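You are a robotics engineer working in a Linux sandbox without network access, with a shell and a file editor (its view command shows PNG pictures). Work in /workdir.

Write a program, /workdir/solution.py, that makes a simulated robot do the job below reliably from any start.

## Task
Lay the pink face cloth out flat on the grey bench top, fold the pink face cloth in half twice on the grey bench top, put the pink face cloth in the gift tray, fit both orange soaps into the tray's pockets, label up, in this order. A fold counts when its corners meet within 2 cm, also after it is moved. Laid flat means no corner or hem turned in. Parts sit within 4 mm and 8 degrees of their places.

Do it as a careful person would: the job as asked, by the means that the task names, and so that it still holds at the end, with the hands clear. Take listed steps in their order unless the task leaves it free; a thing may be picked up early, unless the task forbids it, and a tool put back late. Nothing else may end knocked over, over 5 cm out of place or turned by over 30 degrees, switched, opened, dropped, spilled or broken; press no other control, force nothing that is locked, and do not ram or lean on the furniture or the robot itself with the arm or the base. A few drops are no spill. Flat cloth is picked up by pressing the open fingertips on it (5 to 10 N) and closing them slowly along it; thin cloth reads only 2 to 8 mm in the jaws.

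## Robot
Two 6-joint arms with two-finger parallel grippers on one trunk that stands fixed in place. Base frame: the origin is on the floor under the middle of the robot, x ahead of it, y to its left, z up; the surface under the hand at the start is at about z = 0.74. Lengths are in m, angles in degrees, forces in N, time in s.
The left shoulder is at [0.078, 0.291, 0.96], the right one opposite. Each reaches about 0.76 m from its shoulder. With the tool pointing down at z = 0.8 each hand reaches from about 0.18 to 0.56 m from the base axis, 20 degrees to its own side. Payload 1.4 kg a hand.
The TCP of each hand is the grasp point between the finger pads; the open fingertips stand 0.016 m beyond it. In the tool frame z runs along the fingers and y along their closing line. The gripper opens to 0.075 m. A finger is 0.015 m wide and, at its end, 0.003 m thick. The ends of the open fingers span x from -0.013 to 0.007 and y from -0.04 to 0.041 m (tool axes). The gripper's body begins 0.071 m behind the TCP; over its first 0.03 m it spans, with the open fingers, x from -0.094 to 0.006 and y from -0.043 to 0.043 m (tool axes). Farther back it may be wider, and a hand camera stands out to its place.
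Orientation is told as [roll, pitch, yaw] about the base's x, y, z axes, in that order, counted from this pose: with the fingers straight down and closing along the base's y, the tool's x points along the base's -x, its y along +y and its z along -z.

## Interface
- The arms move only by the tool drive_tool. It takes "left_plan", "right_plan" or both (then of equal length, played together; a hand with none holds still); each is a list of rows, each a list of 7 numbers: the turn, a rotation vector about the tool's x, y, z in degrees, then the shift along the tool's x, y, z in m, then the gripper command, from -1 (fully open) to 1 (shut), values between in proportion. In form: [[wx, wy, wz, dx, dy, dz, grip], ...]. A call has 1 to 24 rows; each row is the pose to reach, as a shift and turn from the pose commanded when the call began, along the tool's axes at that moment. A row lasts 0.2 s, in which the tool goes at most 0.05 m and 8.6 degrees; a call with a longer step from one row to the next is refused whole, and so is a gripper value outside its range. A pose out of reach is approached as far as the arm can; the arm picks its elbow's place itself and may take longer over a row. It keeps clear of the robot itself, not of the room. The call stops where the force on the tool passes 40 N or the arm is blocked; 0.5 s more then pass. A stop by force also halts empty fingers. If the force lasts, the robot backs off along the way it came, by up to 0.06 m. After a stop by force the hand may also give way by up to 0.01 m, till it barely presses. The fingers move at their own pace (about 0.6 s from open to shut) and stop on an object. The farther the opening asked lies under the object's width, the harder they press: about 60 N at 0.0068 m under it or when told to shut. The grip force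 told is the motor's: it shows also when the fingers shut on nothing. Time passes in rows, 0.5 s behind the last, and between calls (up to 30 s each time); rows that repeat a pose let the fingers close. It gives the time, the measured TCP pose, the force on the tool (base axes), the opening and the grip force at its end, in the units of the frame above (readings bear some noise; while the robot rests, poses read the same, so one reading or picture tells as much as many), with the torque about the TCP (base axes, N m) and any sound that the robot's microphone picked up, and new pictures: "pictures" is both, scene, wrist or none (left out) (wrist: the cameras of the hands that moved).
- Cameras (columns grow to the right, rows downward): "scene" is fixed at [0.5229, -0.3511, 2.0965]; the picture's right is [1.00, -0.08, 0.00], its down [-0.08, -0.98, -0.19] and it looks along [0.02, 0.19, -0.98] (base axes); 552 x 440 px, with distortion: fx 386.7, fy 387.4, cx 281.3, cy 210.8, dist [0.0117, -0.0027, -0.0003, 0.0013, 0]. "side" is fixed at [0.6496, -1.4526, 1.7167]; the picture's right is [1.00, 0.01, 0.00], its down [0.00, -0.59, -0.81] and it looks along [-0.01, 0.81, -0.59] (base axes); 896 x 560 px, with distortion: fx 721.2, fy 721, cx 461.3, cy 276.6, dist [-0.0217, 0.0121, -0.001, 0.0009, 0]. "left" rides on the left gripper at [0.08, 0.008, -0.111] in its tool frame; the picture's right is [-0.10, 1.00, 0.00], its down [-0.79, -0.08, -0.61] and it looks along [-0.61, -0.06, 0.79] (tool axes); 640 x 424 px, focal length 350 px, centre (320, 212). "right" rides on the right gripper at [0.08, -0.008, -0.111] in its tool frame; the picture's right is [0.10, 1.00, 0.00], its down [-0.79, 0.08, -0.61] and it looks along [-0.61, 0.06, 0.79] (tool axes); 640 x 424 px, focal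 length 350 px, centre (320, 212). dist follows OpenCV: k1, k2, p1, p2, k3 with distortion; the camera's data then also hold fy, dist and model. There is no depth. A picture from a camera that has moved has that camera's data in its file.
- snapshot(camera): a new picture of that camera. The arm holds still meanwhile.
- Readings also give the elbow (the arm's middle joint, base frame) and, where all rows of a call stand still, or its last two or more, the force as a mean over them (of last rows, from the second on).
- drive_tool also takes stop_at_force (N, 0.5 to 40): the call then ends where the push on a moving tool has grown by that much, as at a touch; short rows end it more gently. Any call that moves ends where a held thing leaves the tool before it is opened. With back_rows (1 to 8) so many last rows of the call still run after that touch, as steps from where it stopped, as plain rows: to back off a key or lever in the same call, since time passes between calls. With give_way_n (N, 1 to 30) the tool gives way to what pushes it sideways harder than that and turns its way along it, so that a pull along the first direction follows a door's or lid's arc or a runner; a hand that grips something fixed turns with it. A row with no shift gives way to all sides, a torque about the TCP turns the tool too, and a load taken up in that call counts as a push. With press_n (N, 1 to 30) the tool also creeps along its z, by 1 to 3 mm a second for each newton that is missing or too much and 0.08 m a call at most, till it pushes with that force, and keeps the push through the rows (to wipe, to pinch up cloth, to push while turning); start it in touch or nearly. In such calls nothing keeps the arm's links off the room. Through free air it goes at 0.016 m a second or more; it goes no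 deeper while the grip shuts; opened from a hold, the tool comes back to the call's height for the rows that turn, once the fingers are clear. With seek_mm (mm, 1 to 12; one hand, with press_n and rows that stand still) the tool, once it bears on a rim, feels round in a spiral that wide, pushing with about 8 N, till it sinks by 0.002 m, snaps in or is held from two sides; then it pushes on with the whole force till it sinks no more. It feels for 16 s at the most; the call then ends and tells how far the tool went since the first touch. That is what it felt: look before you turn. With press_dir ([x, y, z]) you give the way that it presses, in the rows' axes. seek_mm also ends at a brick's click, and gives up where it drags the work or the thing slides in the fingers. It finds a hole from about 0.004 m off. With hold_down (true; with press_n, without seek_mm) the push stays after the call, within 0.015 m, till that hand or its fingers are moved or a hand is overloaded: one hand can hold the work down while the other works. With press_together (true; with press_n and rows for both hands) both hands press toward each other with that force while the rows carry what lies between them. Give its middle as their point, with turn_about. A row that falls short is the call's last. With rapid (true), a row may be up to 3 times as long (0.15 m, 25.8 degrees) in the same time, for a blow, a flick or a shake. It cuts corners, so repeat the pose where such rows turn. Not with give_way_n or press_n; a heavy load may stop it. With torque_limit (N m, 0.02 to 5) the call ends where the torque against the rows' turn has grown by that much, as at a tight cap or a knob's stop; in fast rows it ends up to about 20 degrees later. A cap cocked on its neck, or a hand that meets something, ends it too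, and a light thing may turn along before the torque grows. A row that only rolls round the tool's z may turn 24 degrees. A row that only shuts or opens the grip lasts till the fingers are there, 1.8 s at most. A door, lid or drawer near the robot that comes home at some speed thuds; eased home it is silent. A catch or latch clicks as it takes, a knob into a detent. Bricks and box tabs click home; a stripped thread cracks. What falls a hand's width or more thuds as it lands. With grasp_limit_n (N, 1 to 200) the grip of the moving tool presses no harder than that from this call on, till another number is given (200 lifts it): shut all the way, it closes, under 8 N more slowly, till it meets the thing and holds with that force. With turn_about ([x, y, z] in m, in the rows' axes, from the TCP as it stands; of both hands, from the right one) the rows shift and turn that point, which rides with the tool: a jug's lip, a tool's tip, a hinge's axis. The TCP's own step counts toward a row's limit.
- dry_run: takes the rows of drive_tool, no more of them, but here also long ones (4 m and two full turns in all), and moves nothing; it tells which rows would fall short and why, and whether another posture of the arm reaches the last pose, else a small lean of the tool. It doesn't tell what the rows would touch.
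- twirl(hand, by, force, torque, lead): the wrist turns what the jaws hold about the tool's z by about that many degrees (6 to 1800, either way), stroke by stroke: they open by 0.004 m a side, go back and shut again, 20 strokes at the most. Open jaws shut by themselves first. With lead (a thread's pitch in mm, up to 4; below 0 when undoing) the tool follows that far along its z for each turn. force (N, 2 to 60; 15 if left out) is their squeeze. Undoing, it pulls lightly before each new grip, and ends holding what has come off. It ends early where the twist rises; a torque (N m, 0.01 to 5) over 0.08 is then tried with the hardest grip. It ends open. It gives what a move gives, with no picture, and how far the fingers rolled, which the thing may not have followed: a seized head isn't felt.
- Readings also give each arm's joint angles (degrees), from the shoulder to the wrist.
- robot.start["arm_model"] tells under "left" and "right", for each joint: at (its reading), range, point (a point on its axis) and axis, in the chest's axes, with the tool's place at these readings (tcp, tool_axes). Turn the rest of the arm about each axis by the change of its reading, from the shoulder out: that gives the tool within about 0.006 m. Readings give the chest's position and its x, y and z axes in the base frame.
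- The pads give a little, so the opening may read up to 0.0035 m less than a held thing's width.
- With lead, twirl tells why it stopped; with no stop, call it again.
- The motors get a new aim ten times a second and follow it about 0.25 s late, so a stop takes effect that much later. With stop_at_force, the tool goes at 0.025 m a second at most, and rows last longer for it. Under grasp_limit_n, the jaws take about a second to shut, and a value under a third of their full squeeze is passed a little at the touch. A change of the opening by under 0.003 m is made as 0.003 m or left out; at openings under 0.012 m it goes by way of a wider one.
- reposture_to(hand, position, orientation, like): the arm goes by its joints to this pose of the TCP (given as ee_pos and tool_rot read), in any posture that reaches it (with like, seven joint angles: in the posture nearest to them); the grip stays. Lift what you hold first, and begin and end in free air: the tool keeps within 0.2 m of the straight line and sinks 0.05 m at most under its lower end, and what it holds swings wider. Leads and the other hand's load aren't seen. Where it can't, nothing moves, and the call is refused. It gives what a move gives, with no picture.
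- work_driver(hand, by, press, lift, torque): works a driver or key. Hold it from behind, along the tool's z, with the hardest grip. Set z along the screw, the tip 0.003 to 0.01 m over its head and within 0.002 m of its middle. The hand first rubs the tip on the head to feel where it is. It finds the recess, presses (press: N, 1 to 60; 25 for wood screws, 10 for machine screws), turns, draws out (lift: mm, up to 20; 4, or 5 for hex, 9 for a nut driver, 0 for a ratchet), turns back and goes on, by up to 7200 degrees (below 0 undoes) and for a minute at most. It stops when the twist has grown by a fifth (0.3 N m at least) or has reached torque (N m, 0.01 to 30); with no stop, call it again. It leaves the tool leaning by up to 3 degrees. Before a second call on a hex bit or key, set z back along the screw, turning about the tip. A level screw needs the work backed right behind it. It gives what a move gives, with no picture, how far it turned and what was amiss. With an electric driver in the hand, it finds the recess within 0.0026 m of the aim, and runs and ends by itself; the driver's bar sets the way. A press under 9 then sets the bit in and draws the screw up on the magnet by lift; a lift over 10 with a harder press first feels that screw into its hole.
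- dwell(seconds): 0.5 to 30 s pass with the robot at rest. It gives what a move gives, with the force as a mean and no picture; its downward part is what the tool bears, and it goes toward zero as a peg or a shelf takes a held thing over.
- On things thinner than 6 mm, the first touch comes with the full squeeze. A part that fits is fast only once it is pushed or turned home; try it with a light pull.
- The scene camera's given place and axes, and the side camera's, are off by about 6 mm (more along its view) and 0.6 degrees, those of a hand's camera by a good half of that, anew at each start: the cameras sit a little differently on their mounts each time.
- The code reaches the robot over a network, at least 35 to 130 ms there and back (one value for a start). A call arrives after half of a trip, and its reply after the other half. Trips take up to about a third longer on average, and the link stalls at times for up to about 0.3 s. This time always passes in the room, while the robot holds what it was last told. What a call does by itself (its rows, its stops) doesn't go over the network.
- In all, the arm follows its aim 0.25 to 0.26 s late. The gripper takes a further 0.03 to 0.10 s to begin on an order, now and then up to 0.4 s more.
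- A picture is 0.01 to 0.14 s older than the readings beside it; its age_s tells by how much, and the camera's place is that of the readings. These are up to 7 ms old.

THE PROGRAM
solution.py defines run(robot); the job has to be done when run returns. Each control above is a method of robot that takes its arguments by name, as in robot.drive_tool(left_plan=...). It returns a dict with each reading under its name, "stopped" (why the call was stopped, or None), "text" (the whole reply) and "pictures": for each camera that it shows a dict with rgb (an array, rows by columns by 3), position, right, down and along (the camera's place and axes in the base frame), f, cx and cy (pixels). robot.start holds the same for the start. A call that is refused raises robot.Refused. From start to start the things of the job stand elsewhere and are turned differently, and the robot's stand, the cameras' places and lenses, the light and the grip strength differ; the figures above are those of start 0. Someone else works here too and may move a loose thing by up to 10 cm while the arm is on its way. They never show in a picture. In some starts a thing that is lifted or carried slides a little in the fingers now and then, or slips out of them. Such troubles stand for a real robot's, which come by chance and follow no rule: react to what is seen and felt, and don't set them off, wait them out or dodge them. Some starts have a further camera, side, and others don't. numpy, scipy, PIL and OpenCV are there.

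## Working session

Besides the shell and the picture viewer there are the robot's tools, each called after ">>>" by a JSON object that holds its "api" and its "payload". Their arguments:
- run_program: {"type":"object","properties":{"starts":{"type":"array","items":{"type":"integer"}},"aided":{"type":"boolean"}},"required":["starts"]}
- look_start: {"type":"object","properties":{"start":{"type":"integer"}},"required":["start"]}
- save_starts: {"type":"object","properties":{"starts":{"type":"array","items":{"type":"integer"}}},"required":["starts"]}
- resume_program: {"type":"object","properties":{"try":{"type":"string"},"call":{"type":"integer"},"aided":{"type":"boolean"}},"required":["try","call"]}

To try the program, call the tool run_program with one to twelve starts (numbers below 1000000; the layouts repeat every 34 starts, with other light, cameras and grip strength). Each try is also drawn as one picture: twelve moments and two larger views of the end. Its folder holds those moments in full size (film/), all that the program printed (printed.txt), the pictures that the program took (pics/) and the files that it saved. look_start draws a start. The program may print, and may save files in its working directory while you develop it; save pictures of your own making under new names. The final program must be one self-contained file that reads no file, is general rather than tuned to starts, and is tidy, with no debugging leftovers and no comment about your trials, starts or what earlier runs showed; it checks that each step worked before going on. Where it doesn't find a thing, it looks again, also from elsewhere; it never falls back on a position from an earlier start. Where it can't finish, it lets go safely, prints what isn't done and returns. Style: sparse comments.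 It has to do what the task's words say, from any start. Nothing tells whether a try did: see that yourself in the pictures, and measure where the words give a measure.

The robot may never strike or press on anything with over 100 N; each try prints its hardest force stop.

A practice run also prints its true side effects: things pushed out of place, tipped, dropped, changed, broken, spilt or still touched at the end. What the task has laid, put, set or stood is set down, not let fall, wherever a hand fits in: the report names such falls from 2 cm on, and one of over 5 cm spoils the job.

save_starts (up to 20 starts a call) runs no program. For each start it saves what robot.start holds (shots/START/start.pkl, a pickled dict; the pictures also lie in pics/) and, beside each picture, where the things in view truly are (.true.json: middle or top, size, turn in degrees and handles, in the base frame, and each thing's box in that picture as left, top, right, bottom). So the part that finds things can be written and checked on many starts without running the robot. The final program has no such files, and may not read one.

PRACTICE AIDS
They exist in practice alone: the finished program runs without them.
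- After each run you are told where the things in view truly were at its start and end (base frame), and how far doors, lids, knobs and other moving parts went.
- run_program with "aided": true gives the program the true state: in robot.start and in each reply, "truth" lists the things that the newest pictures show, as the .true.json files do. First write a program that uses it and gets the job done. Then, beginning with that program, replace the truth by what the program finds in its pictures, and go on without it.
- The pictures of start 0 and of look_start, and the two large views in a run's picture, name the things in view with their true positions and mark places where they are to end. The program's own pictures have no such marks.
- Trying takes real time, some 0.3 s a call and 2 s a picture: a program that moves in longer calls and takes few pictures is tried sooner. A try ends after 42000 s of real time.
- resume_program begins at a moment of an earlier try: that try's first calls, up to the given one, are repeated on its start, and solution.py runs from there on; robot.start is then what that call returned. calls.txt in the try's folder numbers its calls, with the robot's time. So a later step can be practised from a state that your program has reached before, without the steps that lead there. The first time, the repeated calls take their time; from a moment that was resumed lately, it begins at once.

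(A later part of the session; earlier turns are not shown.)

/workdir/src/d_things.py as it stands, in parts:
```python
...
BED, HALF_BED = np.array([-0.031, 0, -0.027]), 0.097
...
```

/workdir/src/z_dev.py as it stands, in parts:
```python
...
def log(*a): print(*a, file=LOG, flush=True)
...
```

>>> {"api": "run_program", "payload": {"starts": [1,2,3,4,5,9,10,12,19,22,26,29], "aided": true}}

```text
start 1: the program ran to its end; ended at 263 s after 153 calls; force stops 0; side effects: none; picture: runs/041_start1/film.png
truly, at the start (base frame, m): pink face cloth middle [0.524, 0.221, 0.757], its own corners [[0.512, 0.242, 0.743], [0.402, 0.179, 0.75], [0.48, 0.116, 0.748], [0.617, 0.178, 0.743]], 40% lying open; grey bench top top [0.545, -0.18, 0.74], turned -90.0 degrees; gift tray top [0.403, -0.285, 0.745], turned -84.0 degrees; wooden gift tray middle [0.406, -0.315, 0.756], turned -84.0 degrees; lemongrass guest soap middle [0.24, -0.281, 0.754], turned -90.0 degrees; lemongrass guest soap middle [0.24, -0.359, 0.754], turned -90.0 degrees; white soap tray middle [0.24, -0.32, 0.744], turned -90.0 degrees
truly, at the end (base frame, m): pink face cloth middle [0.436, 0.128, 0.748], its own corners [[0.464, 0.209, 0.743], [0.382, 0.254, 0.777], [0.329, 0.0, 0.745], [0.564, 0.009, 0.747]], 69% lying open; grey bench top top [0.545, -0.18, 0.74], turned -90.0 degrees; gift tray top [0.403, -0.285, 0.745], turned -84.0 degrees; wooden gift tray middle [0.406, -0.315, 0.756], turned -84.0 degrees; lemongrass guest soap middle [0.24, -0.281, 0.754], turned -90.0 degrees; lemongrass guest soap middle [0.24, -0.359, 0.754], turned -90.0 degrees; white soap tray middle [0.24, -0.32, 0.744], turned -90.0 degrees

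start 2: the program ran to its end; ended at 268 s after 190 calls; force stops 0; side effects: none; picture: runs/041_start2/film.png
truly, at the start (base frame, m): pink face cloth middle [0.692, 0.328, 0.758], its own corners [[0.685, 0.354, 0.743], [0.561, 0.329, 0.745], [0.607, 0.318, 0.764], [0.762, 0.249, 0.743]], 36% lying open; grey bench top top [0.595, -0.13, 0.74], turned -90.0 degrees; gift tray top [0.57, -0.204, 0.745], turned 169.0 degrees; wooden gift tray middle [0.54, -0.198, 0.756], turned 169.0 degrees; lemongrass guest soap middle [0.282, -0.236, 0.754], turned -97.0 degrees; lemongrass guest soap middle [0.273, -0.313, 0.754], turned -97.0 degrees; white soap tray middle [0.277, -0.274, 0.744], turned -97.0 degrees
truly, at the end (base frame, m): pink face cloth middle [0.59, -0.185, 0.763], its own corners [[0.62, -0.267, 0.758], [0.624, -0.269, 0.748], [0.633, -0.256, 0.748], [0.633, -0.234, 0.748]], 25% lying open; grey bench top top [0.595, -0.13, 0.74], turned -90.0 degrees; gift tray top [0.57, -0.204, 0.745], turned 169.0 degrees; wooden gift tray middle [0.54, -0.198, 0.756], turned 169.0 degrees; lemongrass guest soap middle [0.282, -0.236, 0.754], turned -97.0 degrees; lemongrass guest soap middle [0.273, -0.313, 0.754], turned -97.0 degrees; white soap tray middle [0.277, -0.274, 0.744], turned -97.0 degrees

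start 3: the program ran to its end; ended at 246 s after 149 calls; force stops 0; side effects: none; picture: runs/041_start3/film.png
truly, at the start (base frame, m): pink face cloth middle [0.609, 0.209, 0.757], its own corners [[0.583, 0.229, 0.743], [0.484, 0.196, 0.745], [0.522, 0.184, 0.76], [0.68, 0.132, 0.744]], 36% lying open; grey bench top top [0.545, -0.18, 0.74], turned -90.0 degrees; gift tray top [0.497, -0.19, 0.745], turned -136.0 degrees; wooden gift tray middle [0.475, -0.211, 0.756], turned -136.0 degrees; lemongrass guest soap middle [0.235, -0.256, 0.754], turned -84.0 degrees; lemongrass guest soap middle [0.244, -0.333, 0.754], turned -84.0 degrees; white soap tray middle [0.24, -0.295, 0.744], turned -84.0 degrees
truly, at the end (base frame, m): pink face cloth middle [0.359, 0.192, 0.749], its own corners [[0.457, 0.305, 0.743], [0.27, 0.252, 0.749], [0.207, 0.13, 0.745], [0.424, 0.099, 0.743]], 72% lying open; grey bench top top [0.545, -0.18, 0.74], turned -90.0 degrees; gift tray top [0.497, -0.19, 0.745], turned -136.0 degrees; wooden gift tray middle [0.475, -0.211, 0.756], turned -136.0 degrees; lemongrass guest soap middle [0.235, -0.256, 0.754], turned -84.0 degrees; lemongrass guest soap middle [0.244, -0.333, 0.754], turned -84.0 degrees; white soap tray middle [0.24, -0.295, 0.744], turned -84.0 degrees

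start 4: the program ran to its end; ended at 315 s after 248 calls; force stops 0; side effects: none; picture: runs/041_start4/film.png
truly, at the start (base frame, m): pink face cloth middle [0.625, 0.208, 0.755], its own corners [[0.624, 0.242, 0.742], [0.502, 0.247, 0.746], [0.527, 0.112, 0.743], [0.686, 0.118, 0.743]], 48% lying open; grey bench top top [0.545, -0.18, 0.74], turned -90.0 degrees; gift tray top [0.438, -0.208, 0.745], turned -79.0 degrees; wooden gift tray middle [0.444, -0.238, 0.756], turned -79.0 degrees; lemongrass guest soap middle [0.237, -0.267, 0.754], turned -87.0 degrees; lemongrass guest soap middle [0.241, -0.345, 0.754], turned -87.0 degrees; white soap tray middle [0.239, -0.306, 0.744], turned -87.0 degrees
truly, at the end (base frame, m): pink face cloth middle [0.43, -0.181, 0.76], its own corners [[0.506, -0.232, 0.762], [0.491, -0.244, 0.748], [0.498, -0.231, 0.748], [0.5, -0.211, 0.748]], 26% lying open; grey bench top top [0.545, -0.18, 0.74], turned -90.0 degrees; gift tray top [0.438, -0.208, 0.745], turned -79.0 degrees; wooden gift tray middle [0.444, -0.238, 0.756], turned -79.0 degrees; lemongrass guest soap middle [0.237, -0.267, 0.754], turned -87.0 degrees; lemongrass guest soap middle [0.241, -0.345, 0.754], turned -87.0 degrees; white soap tray middle [0.239, -0.306, 0.744], turned -87.0 degrees

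start 5: the program ran to its end; ended at 299 s after 234 calls; force stops 0; side effects: none; picture: runs/041_start5/film.png
truly, at the start (base frame, m): pink face cloth middle [0.594, 0.407, 0.757], its own corners [[0.586, 0.433, 0.743], [0.467, 0.4, 0.745], [0.505, 0.36, 0.759], [0.668, 0.336, 0.743]], 39% lying open; grey bench top top [0.595, -0.03, 0.74], turned -90.0 degrees; gift tray top [0.557, -0.186, 0.745], turned -109.0 degrees; wooden gift tray middle [0.547, -0.215, 0.756], turned -109.0 degrees; lemongrass guest soap middle [0.295, -0.103, 0.754], turned -91.0 degrees; lemongrass guest soap middle [0.294, -0.181, 0.754], turned -91.0 degrees; white soap tray middle [0.295, -0.142, 0.744], turned -91.0 degrees
truly, at the end (base frame, m): pink face cloth middle [0.564, -0.169, 0.759], its own corners [[0.604, -0.25, 0.759], [0.574, -0.253, 0.764], [0.588, -0.254, 0.752], [0.599, -0.249, 0.748]], 28% lying open; grey bench top top [0.595, -0.03, 0.74], turned -90.0 degrees; gift tray top [0.557, -0.186, 0.745], turned -109.0 degrees; wooden gift tray middle [0.547, -0.215, 0.756], turned -109.0 degrees; lemongrass guest soap middle [0.295, -0.103, 0.754], turned -91.0 degrees; lemongrass guest soap middle [0.294, -0.181, 0.754], turned -91.0 degrees; white soap tray middle [0.295, -0.142, 0.744], turned -91.0 degrees

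start 9: the program ran to its end; ended at 364 s after 268 calls; force stops 0; side effects: none; picture: runs/041_start9/film.png
truly, at the start (base frame, m): pink face cloth middle [0.583, 0.406, 0.758], its own corners [[0.58, 0.433, 0.743], [0.454, 0.407, 0.745], [0.494, 0.385, 0.762], [0.651, 0.328, 0.743]], 37% lying open; grey bench top top [0.595, -0.03, 0.74], turned -90.0 degrees; gift tray top [0.553, -0.059, 0.745], turned -146.0 degrees; wooden gift tray middle [0.527, -0.076, 0.756], turned -146.0 degrees; lemongrass guest soap middle [0.293, -0.106, 0.754], turned -103.0 degrees; lemongrass guest soap middle [0.276, -0.182, 0.754], turned -103.0 degrees; white soap tray middle [0.285, -0.144, 0.744], turned -103.0 degrees
truly, at the end (base frame, m): pink face cloth middle [0.532, -0.039, 0.76], its own corners [[0.613, -0.061, 0.769], [0.622, -0.065, 0.748], [0.615, -0.053, 0.748], [0.598, -0.056, 0.748]], 26% lying open; grey bench top top [0.595, -0.03, 0.74], turned -90.0 degrees; gift tray top [0.553, -0.059, 0.745], turned -146.0 degrees; wooden gift tray middle [0.528, -0.076, 0.756], turned -146.0 degrees; lemongrass guest soap middle [0.293, -0.106, 0.754], turned -103.0 degrees; lemongrass guest soap middle [0.276, -0.182, 0.754], turned -103.0 degrees; white soap tray middle [0.285, -0.144, 0.744], turned -103.0 degrees

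start 10: the program ran to its end; ended at 336 s after 261 calls; force stops 0; side effects: none; picture: runs/041_start10/film.png
truly, at the start (base frame, m): pink face cloth middle [0.613, 0.449, 0.758], its own corners [[0.604, 0.473, 0.743], [0.485, 0.457, 0.745], [0.521, 0.416, 0.761], [0.678, 0.367, 0.743]], 39% lying open; grey bench top top [0.595, -0.03, 0.74], turned -90.0 degrees; gift tray top [0.557, -0.184, 0.745], turned -140.0 degrees; wooden gift tray middle [0.534, -0.204, 0.756], turned -140.0 degrees; lemongrass guest soap middle [0.284, -0.128, 0.754], turned -98.0 degrees; lemongrass guest soap middle [0.274, -0.206, 0.754], turned -98.0 degrees; white soap tray middle [0.279, -0.167, 0.744], turned -98.0 degrees
truly, at the end (base frame, m): pink face cloth middle [0.592, -0.176, 0.76], its own corners [[0.61, -0.263, 0.763], [0.586, -0.275, 0.75], [0.594, -0.26, 0.748], [0.604, -0.235, 0.747]], 27% lying open; grey bench top top [0.595, -0.03, 0.74], turned -90.0 degrees; gift tray top [0.557, -0.184, 0.745], turned -140.0 degrees; wooden gift tray middle [0.534, -0.204, 0.756], turned -140.0 degrees; lemongrass guest soap middle [0.284, -0.128, 0.754], turned -98.0 degrees; lemongrass guest soap middle [0.274, -0.206, 0.754], turned -98.0 degrees; white soap tray middle [0.279, -0.167, 0.744], turned -98.0 degrees

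start 12: the program ran to its end; ended at 374 s after 281 calls; force stops 0; side effects: none; picture: runs/041_start12/film.png
truly, at the start (base frame, m): pink face cloth middle [0.586, 0.335, 0.757], its own corners [[0.568, 0.353, 0.743], [0.461, 0.325, 0.745], [0.501, 0.309, 0.765], [0.659, 0.258, 0.744]], 37% lying open; grey bench top top [0.545, -0.08, 0.74], turned -90.0 degrees; gift tray top [0.424, -0.212, 0.745], turned -77.0 degrees; wooden gift tray middle [0.431, -0.242, 0.756], turned -77.0 degrees; lemongrass guest soap middle [0.242, -0.153, 0.754], turned -98.0 degrees; lemongrass guest soap middle [0.231, -0.231, 0.754], turned -98.0 degrees; white soap tray middle [0.236, -0.192, 0.744], turned -98.0 degrees
truly, at the end (base frame, m): pink face cloth middle [0.47, 0.185, 0.753], its own corners [[0.534, 0.13, 0.769], [0.537, 0.118, 0.751], [0.523, 0.12, 0.747], [0.536, 0.128, 0.743]], 27% lying open; grey bench top top [0.545, -0.08, 0.74], turned -90.0 degrees; gift tray top [0.424, -0.212, 0.745], turned -77.0 degrees; wooden gift tray middle [0.431, -0.242, 0.756], turned -77.0 degrees; lemongrass guest soap middle [0.242, -0.153, 0.754], turned -98.0 degrees; lemongrass guest soap middle [0.231, -0.231, 0.754], turned -98.0 degrees; white soap tray middle [0.236, -0.192, 0.744], turned -98.0 degrees

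start 19: the program ran to its end; ended at 374 s after 303 calls; force stops 1, the hardest at 40 N; side effects: none; picture: runs/041_start19/film.png
truly, at the start (base frame, m): pink face cloth middle [0.591, 0.442, 0.758], its own corners [[0.572, 0.466, 0.743], [0.465, 0.441, 0.745], [0.5, 0.43, 0.762], [0.657, 0.361, 0.743]], 37% lying open; grey bench top top [0.595, -0.03, 0.74], turned -90.0 degrees; gift tray top [0.479, -0.28, 0.745], turned 72.0 degrees; wooden gift tray middle [0.488, -0.251, 0.756], turned 72.0 degrees; lemongrass guest soap middle [0.292, -0.131, 0.754], turned -100.0 degrees; lemongrass guest soap middle [0.278, -0.208, 0.754], turned -100.0 degrees; white soap tray middle [0.285, -0.17, 0.744], turned -100.0 degrees
truly, at the end (base frame, m): pink face cloth middle [0.471, -0.258, 0.763], its own corners [[0.507, -0.338, 0.757], [0.506, -0.3, 0.748], [0.505, -0.326, 0.748], [0.487, -0.34, 0.748]], 26% lying open; grey bench top top [0.595, -0.03, 0.74], turned -90.0 degrees; gift tray top [0.479, -0.28, 0.745], turned 72.0 degrees; wooden gift tray middle [0.488, -0.251, 0.756], turned 72.0 degrees; lemongrass guest soap middle [0.292, -0.131, 0.754], turned -100.0 degrees; lemongrass guest soap middle [0.278, -0.208, 0.754], turned -100.0 degrees; white soap tray middle [0.285, -0.17, 0.744], turned -100.0 degrees

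start 22: the program ran to its end; ended at 289 s after 212 calls; force stops 0; side effects: none; picture: runs/041_start22/film.png
truly, at the start (base frame, m): pink face cloth middle [0.577, 0.281, 0.757], its own corners [[0.554, 0.291, 0.743], [0.449, 0.281, 0.745], [0.486, 0.268, 0.76], [0.64, 0.197, 0.743]], 36% lying open; grey bench top top [0.545, -0.13, 0.74], turned -90.0 degrees; gift tray top [0.484, -0.338, 0.745], turned 144.0 degrees; wooden gift tray middle [0.459, -0.32, 0.756], turned 144.0 degrees; lemongrass guest soap middle [0.24, -0.231, 0.754], turned -90.0 degrees; lemongrass guest soap middle [0.24, -0.309, 0.754], turned -90.0 degrees; white soap tray middle [0.24, -0.27, 0.744], turned -90.0 degrees
truly, at the end (base frame, m): pink face cloth middle [0.518, -0.331, 0.762], its own corners [[0.522, -0.427, 0.758], [0.547, -0.387, 0.748], [0.521, -0.412, 0.748], [0.517, -0.43, 0.75]], 26% lying open; grey bench top top [0.545, -0.13, 0.74], turned -90.0 degrees; gift tray top [0.548, -0.366, 0.745], turned 144.0 degrees; wooden gift tray middle [0.523, -0.348, 0.756], turned 144.0 degrees; lemongrass guest soap middle [0.24, -0.231, 0.754], turned -90.0 degrees; lemongrass guest soap middle [0.24, -0.309, 0.754], turned -90.0 degrees; white soap tray middle [0.24, -0.27, 0.744], turned -90.0 degrees

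start 26: the program ran to its end; ended at 366 s after 274 calls; force stops 0; side effects: none; picture: runs/041_start26/film.png
truly, at the start (base frame, m): pink face cloth middle [0.571, 0.231, 0.758], its own corners [[0.551, 0.254, 0.743], [0.446, 0.227, 0.745], [0.48, 0.222, 0.762], [0.642, 0.149, 0.743]], 35% lying open; grey bench top top [0.545, -0.18, 0.74], turned -90.0 degrees; gift tray top [0.415, -0.39, 0.745], turned 76.0 degrees; wooden gift tray middle [0.422, -0.36, 0.756], turned 76.0 degrees; lemongrass guest soap middle [0.237, -0.279, 0.754], turned -95.0 degrees; lemongrass guest soap middle [0.231, -0.356, 0.754], turned -95.0 degrees; white soap tray middle [0.234, -0.317, 0.744], turned -95.0 degrees
truly, at the end (base frame, m): pink face cloth middle [0.447, -0.383, 0.76], its own corners [[0.491, -0.461, 0.766], [0.484, -0.468, 0.754], [0.492, -0.457, 0.75], [0.484, -0.448, 0.748]], 27% lying open; grey bench top top [0.545, -0.18, 0.74], turned -90.0 degrees; gift tray top [0.415, -0.39, 0.745], turned 76.0 degrees; wooden gift tray middle [0.422, -0.359, 0.756], turned 76.0 degrees; lemongrass guest soap middle [0.237, -0.279, 0.754], turned -95.0 degrees; lemongrass guest soap middle [0.231, -0.356, 0.754], turned -95.0 degrees; white soap tray middle [0.234, -0.317, 0.744], turned -95.0 degrees

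start 29: the program ran to its end; ended at 238 s after 198 calls; force stops 0; side effects: none; picture: runs/041_start29/film.png
truly, at the start (base frame, m): pink face cloth middle [0.549, 0.19, 0.758], its own corners [[0.549, 0.216, 0.742], [0.422, 0.211, 0.745], [0.452, 0.161, 0.76], [0.607, 0.104, 0.743]], 39% lying open; grey bench top top [0.545, -0.23, 0.74], turned -90.0 degrees; gift tray top [0.42, -0.467, 0.745], turned 90.0 degrees; wooden gift tray middle [0.42, -0.436, 0.756], turned 90.0 degrees; lemongrass guest soap middle [0.249, -0.308, 0.754], turned -114.0 degrees; lemongrass guest soap middle [0.217, -0.379, 0.754], turned -114.0 degrees; white soap tray middle [0.233, -0.344, 0.744], turned -114.0 degrees
truly, at the end (base frame, m): pink face cloth middle [0.424, -0.463, 0.759], its own corners [[0.47, -0.53, 0.769], [0.458, -0.542, 0.753], [0.477, -0.533, 0.75], [0.481, -0.517, 0.748]], 27% lying open; grey bench top top [0.545, -0.23, 0.74], turned -90.0 degrees; gift tray top [0.42, -0.467, 0.745], turned 90.0 degrees; wooden gift tray middle [0.42, -0.436, 0.756], turned 90.0 degrees; lemongrass guest soap middle [0.249, -0.308, 0.754], turned -114.0 degrees; lemongrass guest soap middle [0.217, -0.379, 0.754], turned -114.0 degrees; white soap tray middle [0.233, -0.344, 0.744], turned -114.0 degrees
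```

```bash
cd /workdir; cat > sm2.sh <<'E'
r=$1; shift
for n in "$@"; do echo == $n $(grep -h "^LOOK\|^PULL\|^LAY\|^NOTE doubled\|^FOLD" runs/${r}_start$n/log.txt | sed 's/LOOK t=\([0-9]*\).*area=\([0-9.]*\).*/\2/; s/PULL.*/P/; s/LAY \(.\).*/L\1/; s/NOTE doubled/d/; s/FOLD/F/' | tr '\n' ' '); grep -h "^ST \(fold\|stow\|held$X\)\|^STOW\|^BED\|  |\|None\|Failed\|^NOTE [tc]\|^SLIDE\|pinch .* r .*w=0.0\(0[7-9]\|1\)" runs/${r}_start$n/log.txt | sed 's/np.float64//g; s/p=.*rot=/rot=/; s/ A \[[^]]*\]//; s/ D \[[^]]*\]//; s/, /,/g; s/ area.*overhang//; s/tray \[.*//' | tr -d "'" | cut -c1-${W:-120}; done
E
sh sm2.sh 041 2 4 5 9 10 12 19 22 26 29
```

```text
== 2 0.37 P 0.76 Lc 0.98 F1 0.51 F2 0.27 0.26 0.25 0.25
ST fold1 B-A[3,-7] C-D[14,-12] z [3,13,12,4] top 25 t=131
ST fold2 B[-7,-4] C[-18,8] D[-5,18] max=22 z [3,8,17,29] top 43 t=171
STOW low
  pinch   t=191 r rot=[ 40.  -9. -13.] F=[-4. -7. 15.] w=0.0102 ff=47.9
ST held B[3,-13] C[3,-7] D[3,8] max=21 z [3,11,18,40] top 42 t=192
ST stow B[-27,-4] C[-36,2] D[-30,15] max=36 z [8,8,9,23] top 40 t=213
BED along -69.0 83.0 across -81.0 55.0 -0.014 
STOW arc
  pinch   t=231 r rot=[ 38.  -7. -24.] F=[-8. -3. 13.] w=0.0078 ff=21.7
ST held B[-26,-3] C[-38,2] D[-33,6] max=38 z [8,8,8,34] top 41 t=232
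NOTE thin 0.0077
ST stow B[-22,0] C[-33,1] D[-28,6] max=33 z [8,8,10,20] top 44 t=240
BED along -62.0 87.0 across -82.0 56.0 -0.01 
STOW high
ST held B[-24,-4] C[-36,5] D[-32,7] max=37 z [8,8,8,33] top 44 t=259
NOTE thin 0.0067
ST stow B[-21,-5] C[-36,1] D[-35,6] max=36 z [8,8,8,18] top 47 t=268
BED along -52.0 87.0 across -83.0 55.0 -0.009 
== 4 0.49 P 0.74 Le 1.01 F1 0.52 F2 0.26 0.26 0.26 0.27 0.27 0.27
ST fold1 B-A[-10,-5] C-D[-14,-7] z [3,14,16,3] top 21 t=114
ST fold2 B[-4,9] C[-10,17] D[3,7] max=20 z [3,11,21,23] top 44 t=151
STOW high
  pinch   t=171 r rot=[41. -4.  0.] F=[-5. -6. 15.] w=0.009 ff=52.8
ST held B[0,4] C[9,6] D[8,-5] max=11 z [3,10,23,41] top 44 t=172
NOTE thin 0.0085
ST stow B[-5,3] C[-10,11] D[5,-3] max=21 z [3,7,11,20] top 45 t=183
BED along 248.0 397.0 across -41.0 101.0 0.296 
STOW high
  pinch   t=202 r rot=[41. -6. -2.] F=[-6. -7. 15.] w=0.0092 ff=53.0
ST held B[9,-7] C[6,1] D[9,-11] max=14 z [3,9,15,40] top 46 t=203
NOTE thin 0.009
ST stow B[-4,-2] C[-10,5] D[8,-7] max=22 z [3,8,11,21] top 45 t=214
BED along 257.0 413.0 across -53.0 96.0 0.303 
STOW high
  pinch   t=233 r rot=[ 42. -12.  -3.] F=[-5. -6. 14.] w=0.0107 ff=52.8
ST held B[7,-10] C[5,-2] D[6,-12] max=14 z [4,12,18,45] top 48 t=234
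ST stow B[-18,3] C[-26,13] D[-16,-3] max=29 z [8,8,8,21] top 44 t=254
BED along -40.0 104.0 across -66.0 78.0 0.006 
STOW arc
  pinch   t=276 r rot=[40.  0. 10.] F=[-0. -3. 14.] w=0.0088 ff=52.7
ST held B[-3,5] C[-5,12] D[-15,2] max=15 z [10,10,14,39] top 44 t=277
NOTE thin 0.0085
ST stow B[-18,3] C[-28,14] D[-19,-3] max=31 z [8,8,8,22] top 45 t=285
BED along -43.0 104.0 across -66.0 79.0 0.007 
STOW low
  pinch   t=307 r rot=[40.  0. 10.] F=[ 5. -5. 15.] w=0.0088 ff=31.1
ST held B[-6,5] C[-8,15] D[-17,6] max=18 z [8,8,14,38] top 43 t=308
NOTE thin 0.0088
ST stow B[-19,6] C[-31,15] D[-22,-2] max=34 z [8,8,8,22] top 44 t=315
BED along -44.0 105.0 across -67.0 78.0 0.007 
== 5 0.41 P 0.81 P 0.82 Le 1.03 F1 0.54 F2 0.28 0.28 0.28 0.28 0.28
ST fold1 B-A[-12,-5] C-D[-25,-9] z [3,13,17,3] top 26 t=137
ST fold2 B[-5,12] C[-10,26] D[9,9] max=28 z [3,12,22,26] top 43 t=176
STOW low
  pinch   t=196 r rot=[41. -4.  4.] F=[-7. -7. 14.] w=0.0084 ff=55.4
ST held B[14,-3] C[6,14] D[11,-3] max=18 z [3,13,35,38] top 44 t=197
NOTE thin 0.0082
ST stow B[-5,7] C[-10,22] D[9,2] max=28 z [3,10,20,22] top 41 t=206
BED along 198.0 358.0 across 68.0 222.0 0.216 
STOW low
  pinch   t=225 r rot=[39. -6.  2.] F=[-7. -7. 14.] w=0.0103 ff=52.5
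ST held B[2,11] C[-7,22] D[3,1] max=22 z [4,9,39,40] top 41 t=226
ST stow B[-7,11] C[-12,25] D[2,1] max=28 z [8,11,25,25] top 46 t=246
BED along -57.0 93.0 across -85.0 67.0 -0.004 
STOW high
  pinch   t=264 r rot=[ 38.  -4. -31.] F=[-11.  -2.  14.] w=0.0088 ff=55.7
ST held B[-6,12] C[-9,18] D[0,-6] max=25 z [12,12,40,39] top 40 t=264
NOTE thin 0.0088
ST stow B[-7,8] C[-12,22] D[0,-4] max=29 z [8,12,25,22] top 44 t=273
BED along -56.0 92.0 across -85.0 67.0 -0.005 
STOW arc
  pinch   t=290 r rot=[ 38.  -4. -30.] F=[-11.  -2.  15.] w=0.009 ff=55.9
ST held B[-4,12] C[-8,13] D[0,-9] max=23 z [12,9,41,39] top 42 t=291
NOTE thin 0.009
ST stow B[-9,9] C[-13,22] D[1,-5] max=30 z [8,12,24,19] top 43 t=299
BED along -58.0 90.0 across -85.0 67.0 -0.006 
== 9 0.39 P 0.80 P 0.82 Lc 0.98 F1 0.52 F2 0.52 F2 0.27 0.27 0.25 0.26 0.26
ST fold1 B-A[6,-9] C-D[16,-17] z [3,14,10,3] top 25 t=151
NOTE thin 0.0058
ST fold2 B-A[-9,-6] C-D[-11,-13] z [3,14,11,3] top 24 t=172
ST fold2 B[-8,-7] C[-15,4] D[-1,18] max=26 z [3,11,25,30] top 49 t=211
STOW arc
  pinch   t=234 r rot=[ 44. -21. -22.] F=[-3. -7. 14.] w=0.0093 ff=52.1
ST held B[-8,-7] C[-13,4] D[7,8] max=21 z [3,4,10,47] top 47 t=234
NOTE thin 0.0086
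ST stow B[-9,-10] C[-18,-3] D[-4,7] max=18 z [3,7,16,25] top 39 t=246
BED along 193.0 343.0 across 68.0 212.0 0.295 
STOW arc
  sight right None [-21.   2.] 0.88
  pinch   t=269 r rot=[ 44. -25. -26.] F=[-4. -6. 13.] w=0.0096 ff=51.4
ST held B[-15,-8] C[-21,-1] D[1,5] max=22 z [14,11,10,52] top 52 t=270
ST stow B[13,-35] C[-2,-31] D[7,-22] max=37 z [8,8,10,30] top 48 t=291
BED along -36.0 98.0 across -85.0 55.0 0.002 
STOW low
  sight right None [-6.  1.] 0.7
  pinch   t=312 r rot=[ 45. -23.  10.] F=[-7. -4. 10.] w=0.0102 ff=51.0
ST held B[-13,-31] C[-17,-21] D[-6,-20] max=33 z [13,16,9,49] top 50 t=314
ST stow B[-7,-24] C[-23,-23] D[-14,-15] max=33 z [8,8,8,26] top 43 t=333
BED along -43.0 100.0 across -60.0 81.0 0.003 
STOW high
  pinch   t=353 r rot=[ 44. -26.  12.] F=[ 1. -4. 12.] w=0.0086 ff=49.3
ST held B[-10,-14] C[-21,-5] D[5,-5] max=26 z [8,8,8,52] top 52 t=354
NOTE thin 0.0086
ST stow B[-7,-16] C[-21,-15] D[-12,-10] max=26 z [8,8,8,29] top 41 t=363
BED along -42.0 102.0 across -60.0 82.0 0.005 
== 10 0.39 P 0.81 P 0.86 Le 1.01 F1 0.52 F2 0.27 0.27 0.27 0.26 0.26 0.26
ST fold1 B-A[-5,-12] C-D[1,-12] z [3,15,15,3] top 25 t=134
ST fold2 B[-10,4] C[-16,8] D[0,19] max=19 z [3,8,19,33] top 39 t=173
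STOW high
  pinch   t=194 r rot=[41.  1. -1.] F=[-5. -6. 15.] w=0.0085 ff=28.4
ST held B[-7,1] C[-11,6] D[-5,17] max=18 z [3,4,12,32] top 44 t=194
NOTE thin 0.008
ST stow B[-9,-1] C[-17,-1] D[-5,8] max=17 z [3,6,12,27] top 42 t=205
BED along 220.0 367.0 across 93.0 233.0 0.323 
STOW high
  pinch   t=226 r rot=[41. -2. -1.] F=[-5. -6. 15.] w=0.0092 ff=51.0
ST held B[9,-8] C[1,-6] D[4,1] max=12 z [3,11,14,39] top 41 t=227
NOTE thin 0.0088
ST stow B[-8,-1] C[-16,-1] D[-2,4] max=16 z [3,7,12,24] top 40 t=238
BED along 231.0 382.0 across 77.0 221.0 0.321 
STOW high
  pinch   t=260 r rot=[42. -9. -3.] F=[-5. -6. 15.] w=0.0092 ff=51.0
ST held B[3,-6] C[-2,-3] D[7,-3] max=9 z [4,8,9,43] top 43 t=261
ST stow B[-25,-10] C[-38,-10] D[-30,-9] max=39 z [8,8,9,24] top 38 t=282
BED along -52.0 89.0 across -80.0 59.0 -0.007 
STOW low
  pinch   t=300 r rot=[ 39.   2. -48.] F=[-13.  -4.  19.] w=0.008 ff=23.2
ST held B[-21,-10] C[-31,-9] D[-22,-15] max=33 z [7,15,12,35] top 38 t=301
NOTE thin 0.0073
ST stow B[-25,-13] C[-41,-16] D[-27,-19] max=44 z [8,8,10,21] top 38 t=309
BED along -57.0 88.0 across -92.0 59.0 -0.005 
STOW arc
  sight right None [-1.  0.] 0.9
  pinch   t=326 r rot=[ 38.  -1. -45.] F=[-14.  -4.  18.] w=0.0075 ff=29.3
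ST held B[-25,-12] C[-38,-8] D[-20,-24] max=38 z [7,8,8,23] top 41 t=327
NOTE thin 0.007
ST stow B[-24,-13] C[-40,-19] D[-14,-25] max=44 z [7,8,10,23] top 41 t=335
BED along -59.0 88.0 across -98.0 58.0 0.001 
== 12 0.38 P 0.38 P 0.38 P 0.68 Le d 0.70 Le d 0.73 P 0.60 Le 1.01 F1 0.51 F2 0.52 F2 0.51 F2 0.52 F2 0.27 0.27
  sight left None [0. 0.] 0.29
  sight left None [0. 0.] 0.33
  | [stopped in row 5 (left hand): the held thing left the tool; the commanded pose is now the measured one]
  pinch   t=58 r rot=[  7. -34.  57.] F=[ 1. -1.  7.] w=0.0082 ff=46.0
ST fold1 B-A[-14,-11] C-D[0,-12] z [3,10,19,3] top 23 t=220
NOTE thin 0.0053
ST fold2 B-A[-13,10] C-D[-8,-2] z [3,10,17,3] top 22 t=248
NOTE thin 0.0041
ST fold2 B-A[-14,10] C-D[-6,-5] z [3,10,16,3] top 22 t=271
NOTE thin 0.0044
ST fold2 B-A[-13,9] C-D[-6,-5] z [3,10,14,3] top 22 t=296
ST fold2 B[-9,12] C[-11,1] D[2,10] max=16 z [3,8,13,32] top 41 t=339
STOW low
  sight right None [ 6. 29.] 0.87
  pinch   t=360 r rot=[ 47. -20. -14.] F=[-5. -7. 15.] w=0.0078 ff=28.9
ST held B[-7,15] C[-5,-1] D[7,6] max=16 z [3,14,21,42] top 42 t=361
NOTE thin 0.0071
ST stow B[-8,13] C[-10,-1] D[2,2] max=15 z [3,7,11,29] top 40 t=374
BED along 332.0 476.0 across -116.0 24.0 0.364 
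  | EXC Traceback (most recent call last):
== 19 0.37 P 0.88 P 1.01 Le 1.02 F1 0.54 F2 0.53 F2 0.29 0.29 0.28 0.27 0.27 0.27
  | [stopped in row 3 (left hand): the force on the tool passed its limit at 40 N (the readings are from after the stop)
ST fold1 B-A[-12,-14] C-D[-5,-15] z [3,10,13,3] top 22 t=134
NOTE thin 0.0046
ST fold2 B-A[-14,11] C-D[-11,2] z [3,10,11,3] top 19 t=155
ST fold2 B[-12,12] C[-19,20] D[-8,21] max=28 z [3,10,16,25] top 40 t=194
STOW arc
  pinch   t=214 r rot=[40. -5.  3.] F=[-6. -7. 15.] w=0.0087 ff=44.0
ST held B[-11,13] C[-14,19] D[-2,11] max=24 z [3,8,12,39] top 48 t=215
NOTE thin 0.0079
ST stow B[-13,9] C[-18,9] D[-4,8] max=20 z [3,9,14,23] top 42 t=226
BED along 299.0 468.0 across -24.0 146.0 0.34 
STOW arc
  pinch   t=250 r rot=[ 42. -10.   8.] F=[-6. -7. 14.] w=0.0092 ff=53.4
ST held B[1,6] C[-3,10] D[4,2] max=10 z [3,12,14,41] top 46 t=250
NOTE thin 0.0087
ST stow B[-9,4] C[-17,6] D[-3,6] max=18 z [3,8,11,25] top 40 t=262
BED along 313.0 487.0 across -33.0 139.0 0.359 
STOW arc
  pinch   t=290 r rot=[ 44. -16.   6.] F=[-6. -7. 15.] w=0.0095 ff=53.7
ST held B[-6,4] C[-8,15] D[-7,3] max=17 z [9,12,7,39] top 48 t=290
ST stow B[-15,-16] C[-30,-2] D[-23,-15] max=30 z [7,11,11,31] top 46 t=310
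BED along -69.0 80.0 across -87.0 64.0 -0.01 
STOW high
  sight right None [25. 13.] 0.83
  pinch   t=329 r rot=[ 42.   0. -26.] F=[-4. -2. 14.] w=0.01 ff=53.1
ST held B[-13,-16] C[-9,-5] D[-21,-10] max=25 z [7,8,9,32] top 44 t=329
ST stow B[-16,-6] C[-32,6] D[-28,-5] max=33 z [8,8,8,21] top 42 t=348
BED along -72.0 81.0 across -48.0 93.0 -0.005 
STOW low
  sight right None [21. 11.] 0.89
  pinch   t=366 r rot=[ 44.   1. -18.] F=[-3. -5. 15.] w=0.007 ff=42.4
ST held B[-10,3] C[-17,8] D[-31,-1] max=31 z [7,10,8,41] top 42 t=367
NOTE thin 0.0069
ST stow B[-25,-8] C[-44,4] D[-35,-14] max=44 z [8,8,8,17] top 43 t=374
BED along -74.0 80.0 across -49.0 94.0 -0.004 
== 22 0.36 P 0.58 Le 0.94 Le 0.99 F1 0.51 F2 0.26 0.25 0.25 0.25
ST fold1 B-A[-7,-9] C-D[-3,-14] z [4,14,10,5] top 18 t=154
ST fold2 B[-9,5] C[-17,7] D[-9,12] max=18 z [3,9,19,24] top 40 t=196
STOW high
  pinch   t=215 r rot=[40.  0. -0.] F=[-5. -5. 13.] w=0.0118 ff=55.7
ST held B[-5,1] C[-7,1] D[-3,6] max=7 z [4,16,23,38] top 38 t=216
ST stow B[-36,7] C[-50,7] D[-45,12] max=51 z [8,8,10,18] top 61 t=237
BED along -82.0 81.0 across -25.0 107.0 0.009 
STOW arc
  pinch   t=254 r rot=[ 35.  -2. -45.] F=[-12.  -2.  17.] w=0.0082 ff=34.2
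ST held B[-35,9] C[-48,16] D[-41,9] max=48 z [8,8,8,29] top 59 t=255
NOTE thin 0.0068
ST stow B[-36,7] C[-51,4] D[-44,5] max=51 z [8,8,9,18] top 60 t=263
BED along -88.0 81.0 across -25.0 100.0 0.003 
STOW low
ST held B[-36,12] C[-51,18] D[-47,5] max=52 z [8,8,8,31] top 59 t=281
NOTE thin 0.0061
ST stow B[-35,7] C[-52,-1] D[-47,-3] max=52 z [8,8,10,18] top 58 t=289
BED along -92.0 81.0 across -26.0 99.0 0.003 
== 26 0.36 P 0.48 P 0.72 P 0.92 Le 1.01 F1 0.50 F2 0.27 0.27 0.27 0.27 0.27
ST fold1 B-A[9,-3] C-D[2,-7] z [3,11,14,3] top 23 t=181
ST fold2 B[-3,-10] C[-11,1] D[3,3] max=14 z [3,8,15,23] top 47 t=221
STOW low
  pinch   t=246 r rot=[42. -5. -4.] F=[-5. -6. 15.] w=0.0085 ff=49.0
ST held B[-5,-9] C[-13,0] D[-11,2] max=13 z [4,6,15,30] top 46 t=247
NOTE thin 0.0085
ST stow B[-3,-12] C[-13,-5] D[1,-4] max=14 z [3,7,12,23] top 44 t=258
BED along 417.0 563.0 across -82.0 62.0 0.463 
STOW low
  pinch   t=288 r rot=[ 43. -10.  -5.] F=[-6. -7. 15.] w=0.0107 ff=49.0
ST held B[-7,-9] C[-9,8] D[-10,-1] max=17 z [2,7,3,36] top 48 t=289
ST stow B[-9,-11] C[-20,-2] D[-8,-4] max=20 z [8,9,10,27] top 46 t=310
BED along -70.0 82.0 across -97.0 44.0 -0.003 
STOW high
  pinch   t=332 r rot=[ 39.  -1. -16.] F=[ 4. -8. 10.] w=0.007 ff=21.5
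ST held B[-9,-13] C[-15,0] D[-16,0] max=16 z [7,8,15,28] top 39 t=332
NOTE thin 0.0067
ST stow B[-9,-12] C[-18,-1] D[-11,-4] max=18 z [8,10,15,25] top 42 t=340
BED along -71.0 80.0 across -97.0 44.0 -0.003 
STOW arc
  pinch   t=357 r rot=[ 38.  -0. -15.] F=[ 2. -7. 10.] w=0.0081 ff=26.5
ST held B[-8,-11] C[-5,-2] D[-10,-9] max=14 z [7,8,17,37] top 48 t=358
NOTE thin 0.0078
ST stow B[-7,-10] C[-20,-4] D[-11,-9] max=20 z [8,10,14,26] top 40 t=365
BED along -73.0 75.0 across -97.0 41.0 -0.003 
== 29 0.41 P 0.76 Le 1.03 F1 0.51 F2 0.27 0.27 0.27 0.27
ST fold1 B-A[4,-8] C-D[-2,-9] z [3,19,19,3] top 24 t=107
ST fold2 B[-8,-6] C[-11,-2] D[7,-4] max=18 z [3,9,18,28] top 42 t=145
STOW arc
  pinch   t=166 r rot=[40. -5. -4.] F=[-5. -7. 15.] w=0.0099 ff=50.1
ST held B[3,-12] C[-2,-10] D[-4,-8] max=12 z [3,11,24,39] top 45 t=166
ST stow B[-5,-3] C[-31,12] D[-16,5] max=33 z [8,8,21,37] top 44 t=186
BED along -78.0 74.0 across -79.0 74.0 -0.019 
STOW low
  sight right None [-12.   2.] 0.85
  pinch   t=206 r rot=[ 35.  -6. -16.] F=[ 5. -8.  8.] w=0.0084 ff=50.5
ST held B[-12,1] C[-8,17] D[-6,10] max=19 z [8,21,28,35] top 43 t=206
NOTE thin 0.0081
ST stow B[-15,1] C[-25,20] D[-12,9] max=32 z [8,10,19,31] top 43 t=213
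BED along -80.0 74.0 across -79.0 75.0 -0.018 
STOW high
  sight right None [-18.   1.] 0.93
  pinch   t=230 r rot=[ 36.  -7. -18.] F=[ 4. -7.  7.] w=0.009 ff=45.6
ST held B[-11,4] C[-13,18] D[-14,17] max=21 z [8,20,22,41] top 42 t=231
NOTE thin 0.0088
ST stow B[-16,4] C[-25,23] D[-13,11] max=34 z [8,10,13,29] top 41 t=238
BED along -80.0 72.0 across -80.0 74.0 -0.017 
```

```bash
cd /workdir && ls && ls src runs | head -100 && wc -l src/*.py && cat mk.sh
```

```text
__pycache__
al.py
an.py
an2.py
an3.py
an4.py
an5.py
an6.py
an7.py
an8.py
an9.py
bt.py
cd.py
cr.py
cs.py
e1.py
e2.py
e3.py
e4.py
e5.py
e6.py
ex.py
f1.py
f1v.py
f2.py
f3.py
fake.py
fm.py
geo.py
h2.py
jv.py
keys.py
kin.py
lib0.py
lib1.py
log.txt
mk.sh
mm.py
mont.py
ov.py
pics
pk.py
pv.py
runs
seg.sh
shots
shots.json
sm.sh
sm2.sh
solution.py
src
start0
sv.py
t1.py
t10.py
t11.py
t12.py
t2.py
t3.py
t4.py
t5.py
t6.py
t7.py
t8.py
t9.py
t_scene.py
t_tips.py
tl.py
tr.sh
v
vv.py
vw.py
vw2.py
wv.py
runs:
003_start0
004_start0
004_start26
004_start7
005_start0
005_start1
005_start11
005_start17
005_start20
005_start21
005_start22
005_start26
005_start33
005_start4
005_start7
005_start8
006_start0
006_start1
006_start11
006_start17
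006_start20
006_start21
006_start22
006_start26
006_start33
006_start4
006_start7
006_start8
007_start0
007_start1
007_start11
007_start17
007_start20
007_start21
007_start22
007_start26
007_start33
007_start4
007_start7
007_start8
008_start0
008_start1
008_start2
008_start3
008_start4
008_start5
009_start10
009_start12
009_start19
009_start2
009_start22
009_start26
009_start3
009_start33
009_start4
009_start5
009_start8
009_start9
010_start10
010_start12
010_start19
010_start2
010_start22
010_start26
010_start3
010_start33
010_start4
010_start5
010_start8
010_start9
011_start0
011_start1
011_start13
011_start16
011_start19
011_start28
011_start33
011_start8
012_start0
012_start1
012_start13
012_start16
012_start19
012_start22
013_start10
013_start12
013_start19
013_start2
013_start22
013_start26
013_start3
013_start33
013_start4
013_start5
013_start8
013_start9
014_start10
014_start12
014_start19
   204 src/a_base.py
   250 src/b_vision.py
   256 src/c_rig.py
   197 src/d_things.py
   618 src/e_cloth.py
   200 src/f_soap.py
    21 src/x10.py
     6 src/x11.py
    38 src/x12.py
    30 src/x13.py
    16 src/x14.py
    34 src/x15.py
    30 src/x16.py
     7 src/x17.py
    14 src/x18.py
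    35 src/x19.py
    50 src/x20.py
    33 src/x21.py
    39 src/x22.py
    55 src/x23.py
    22 src/x24.py
    54 src/x25.py
    67 src/x26.py
    56 src/x27.py
    20 src/x28.py
    21 src/x9.py
    94 src/z_dev.py
  2467 total
#!/bin/sh
cd /workdir; cat src/a_base.py src/b_vision.py src/c_rig.py $(ls src/d_*.py 2>/dev/null) src/e_cloth.py $(ls src/f_*.py 2>/dev/null) src/z_dev.py keys.py "$@" > solution.py
```

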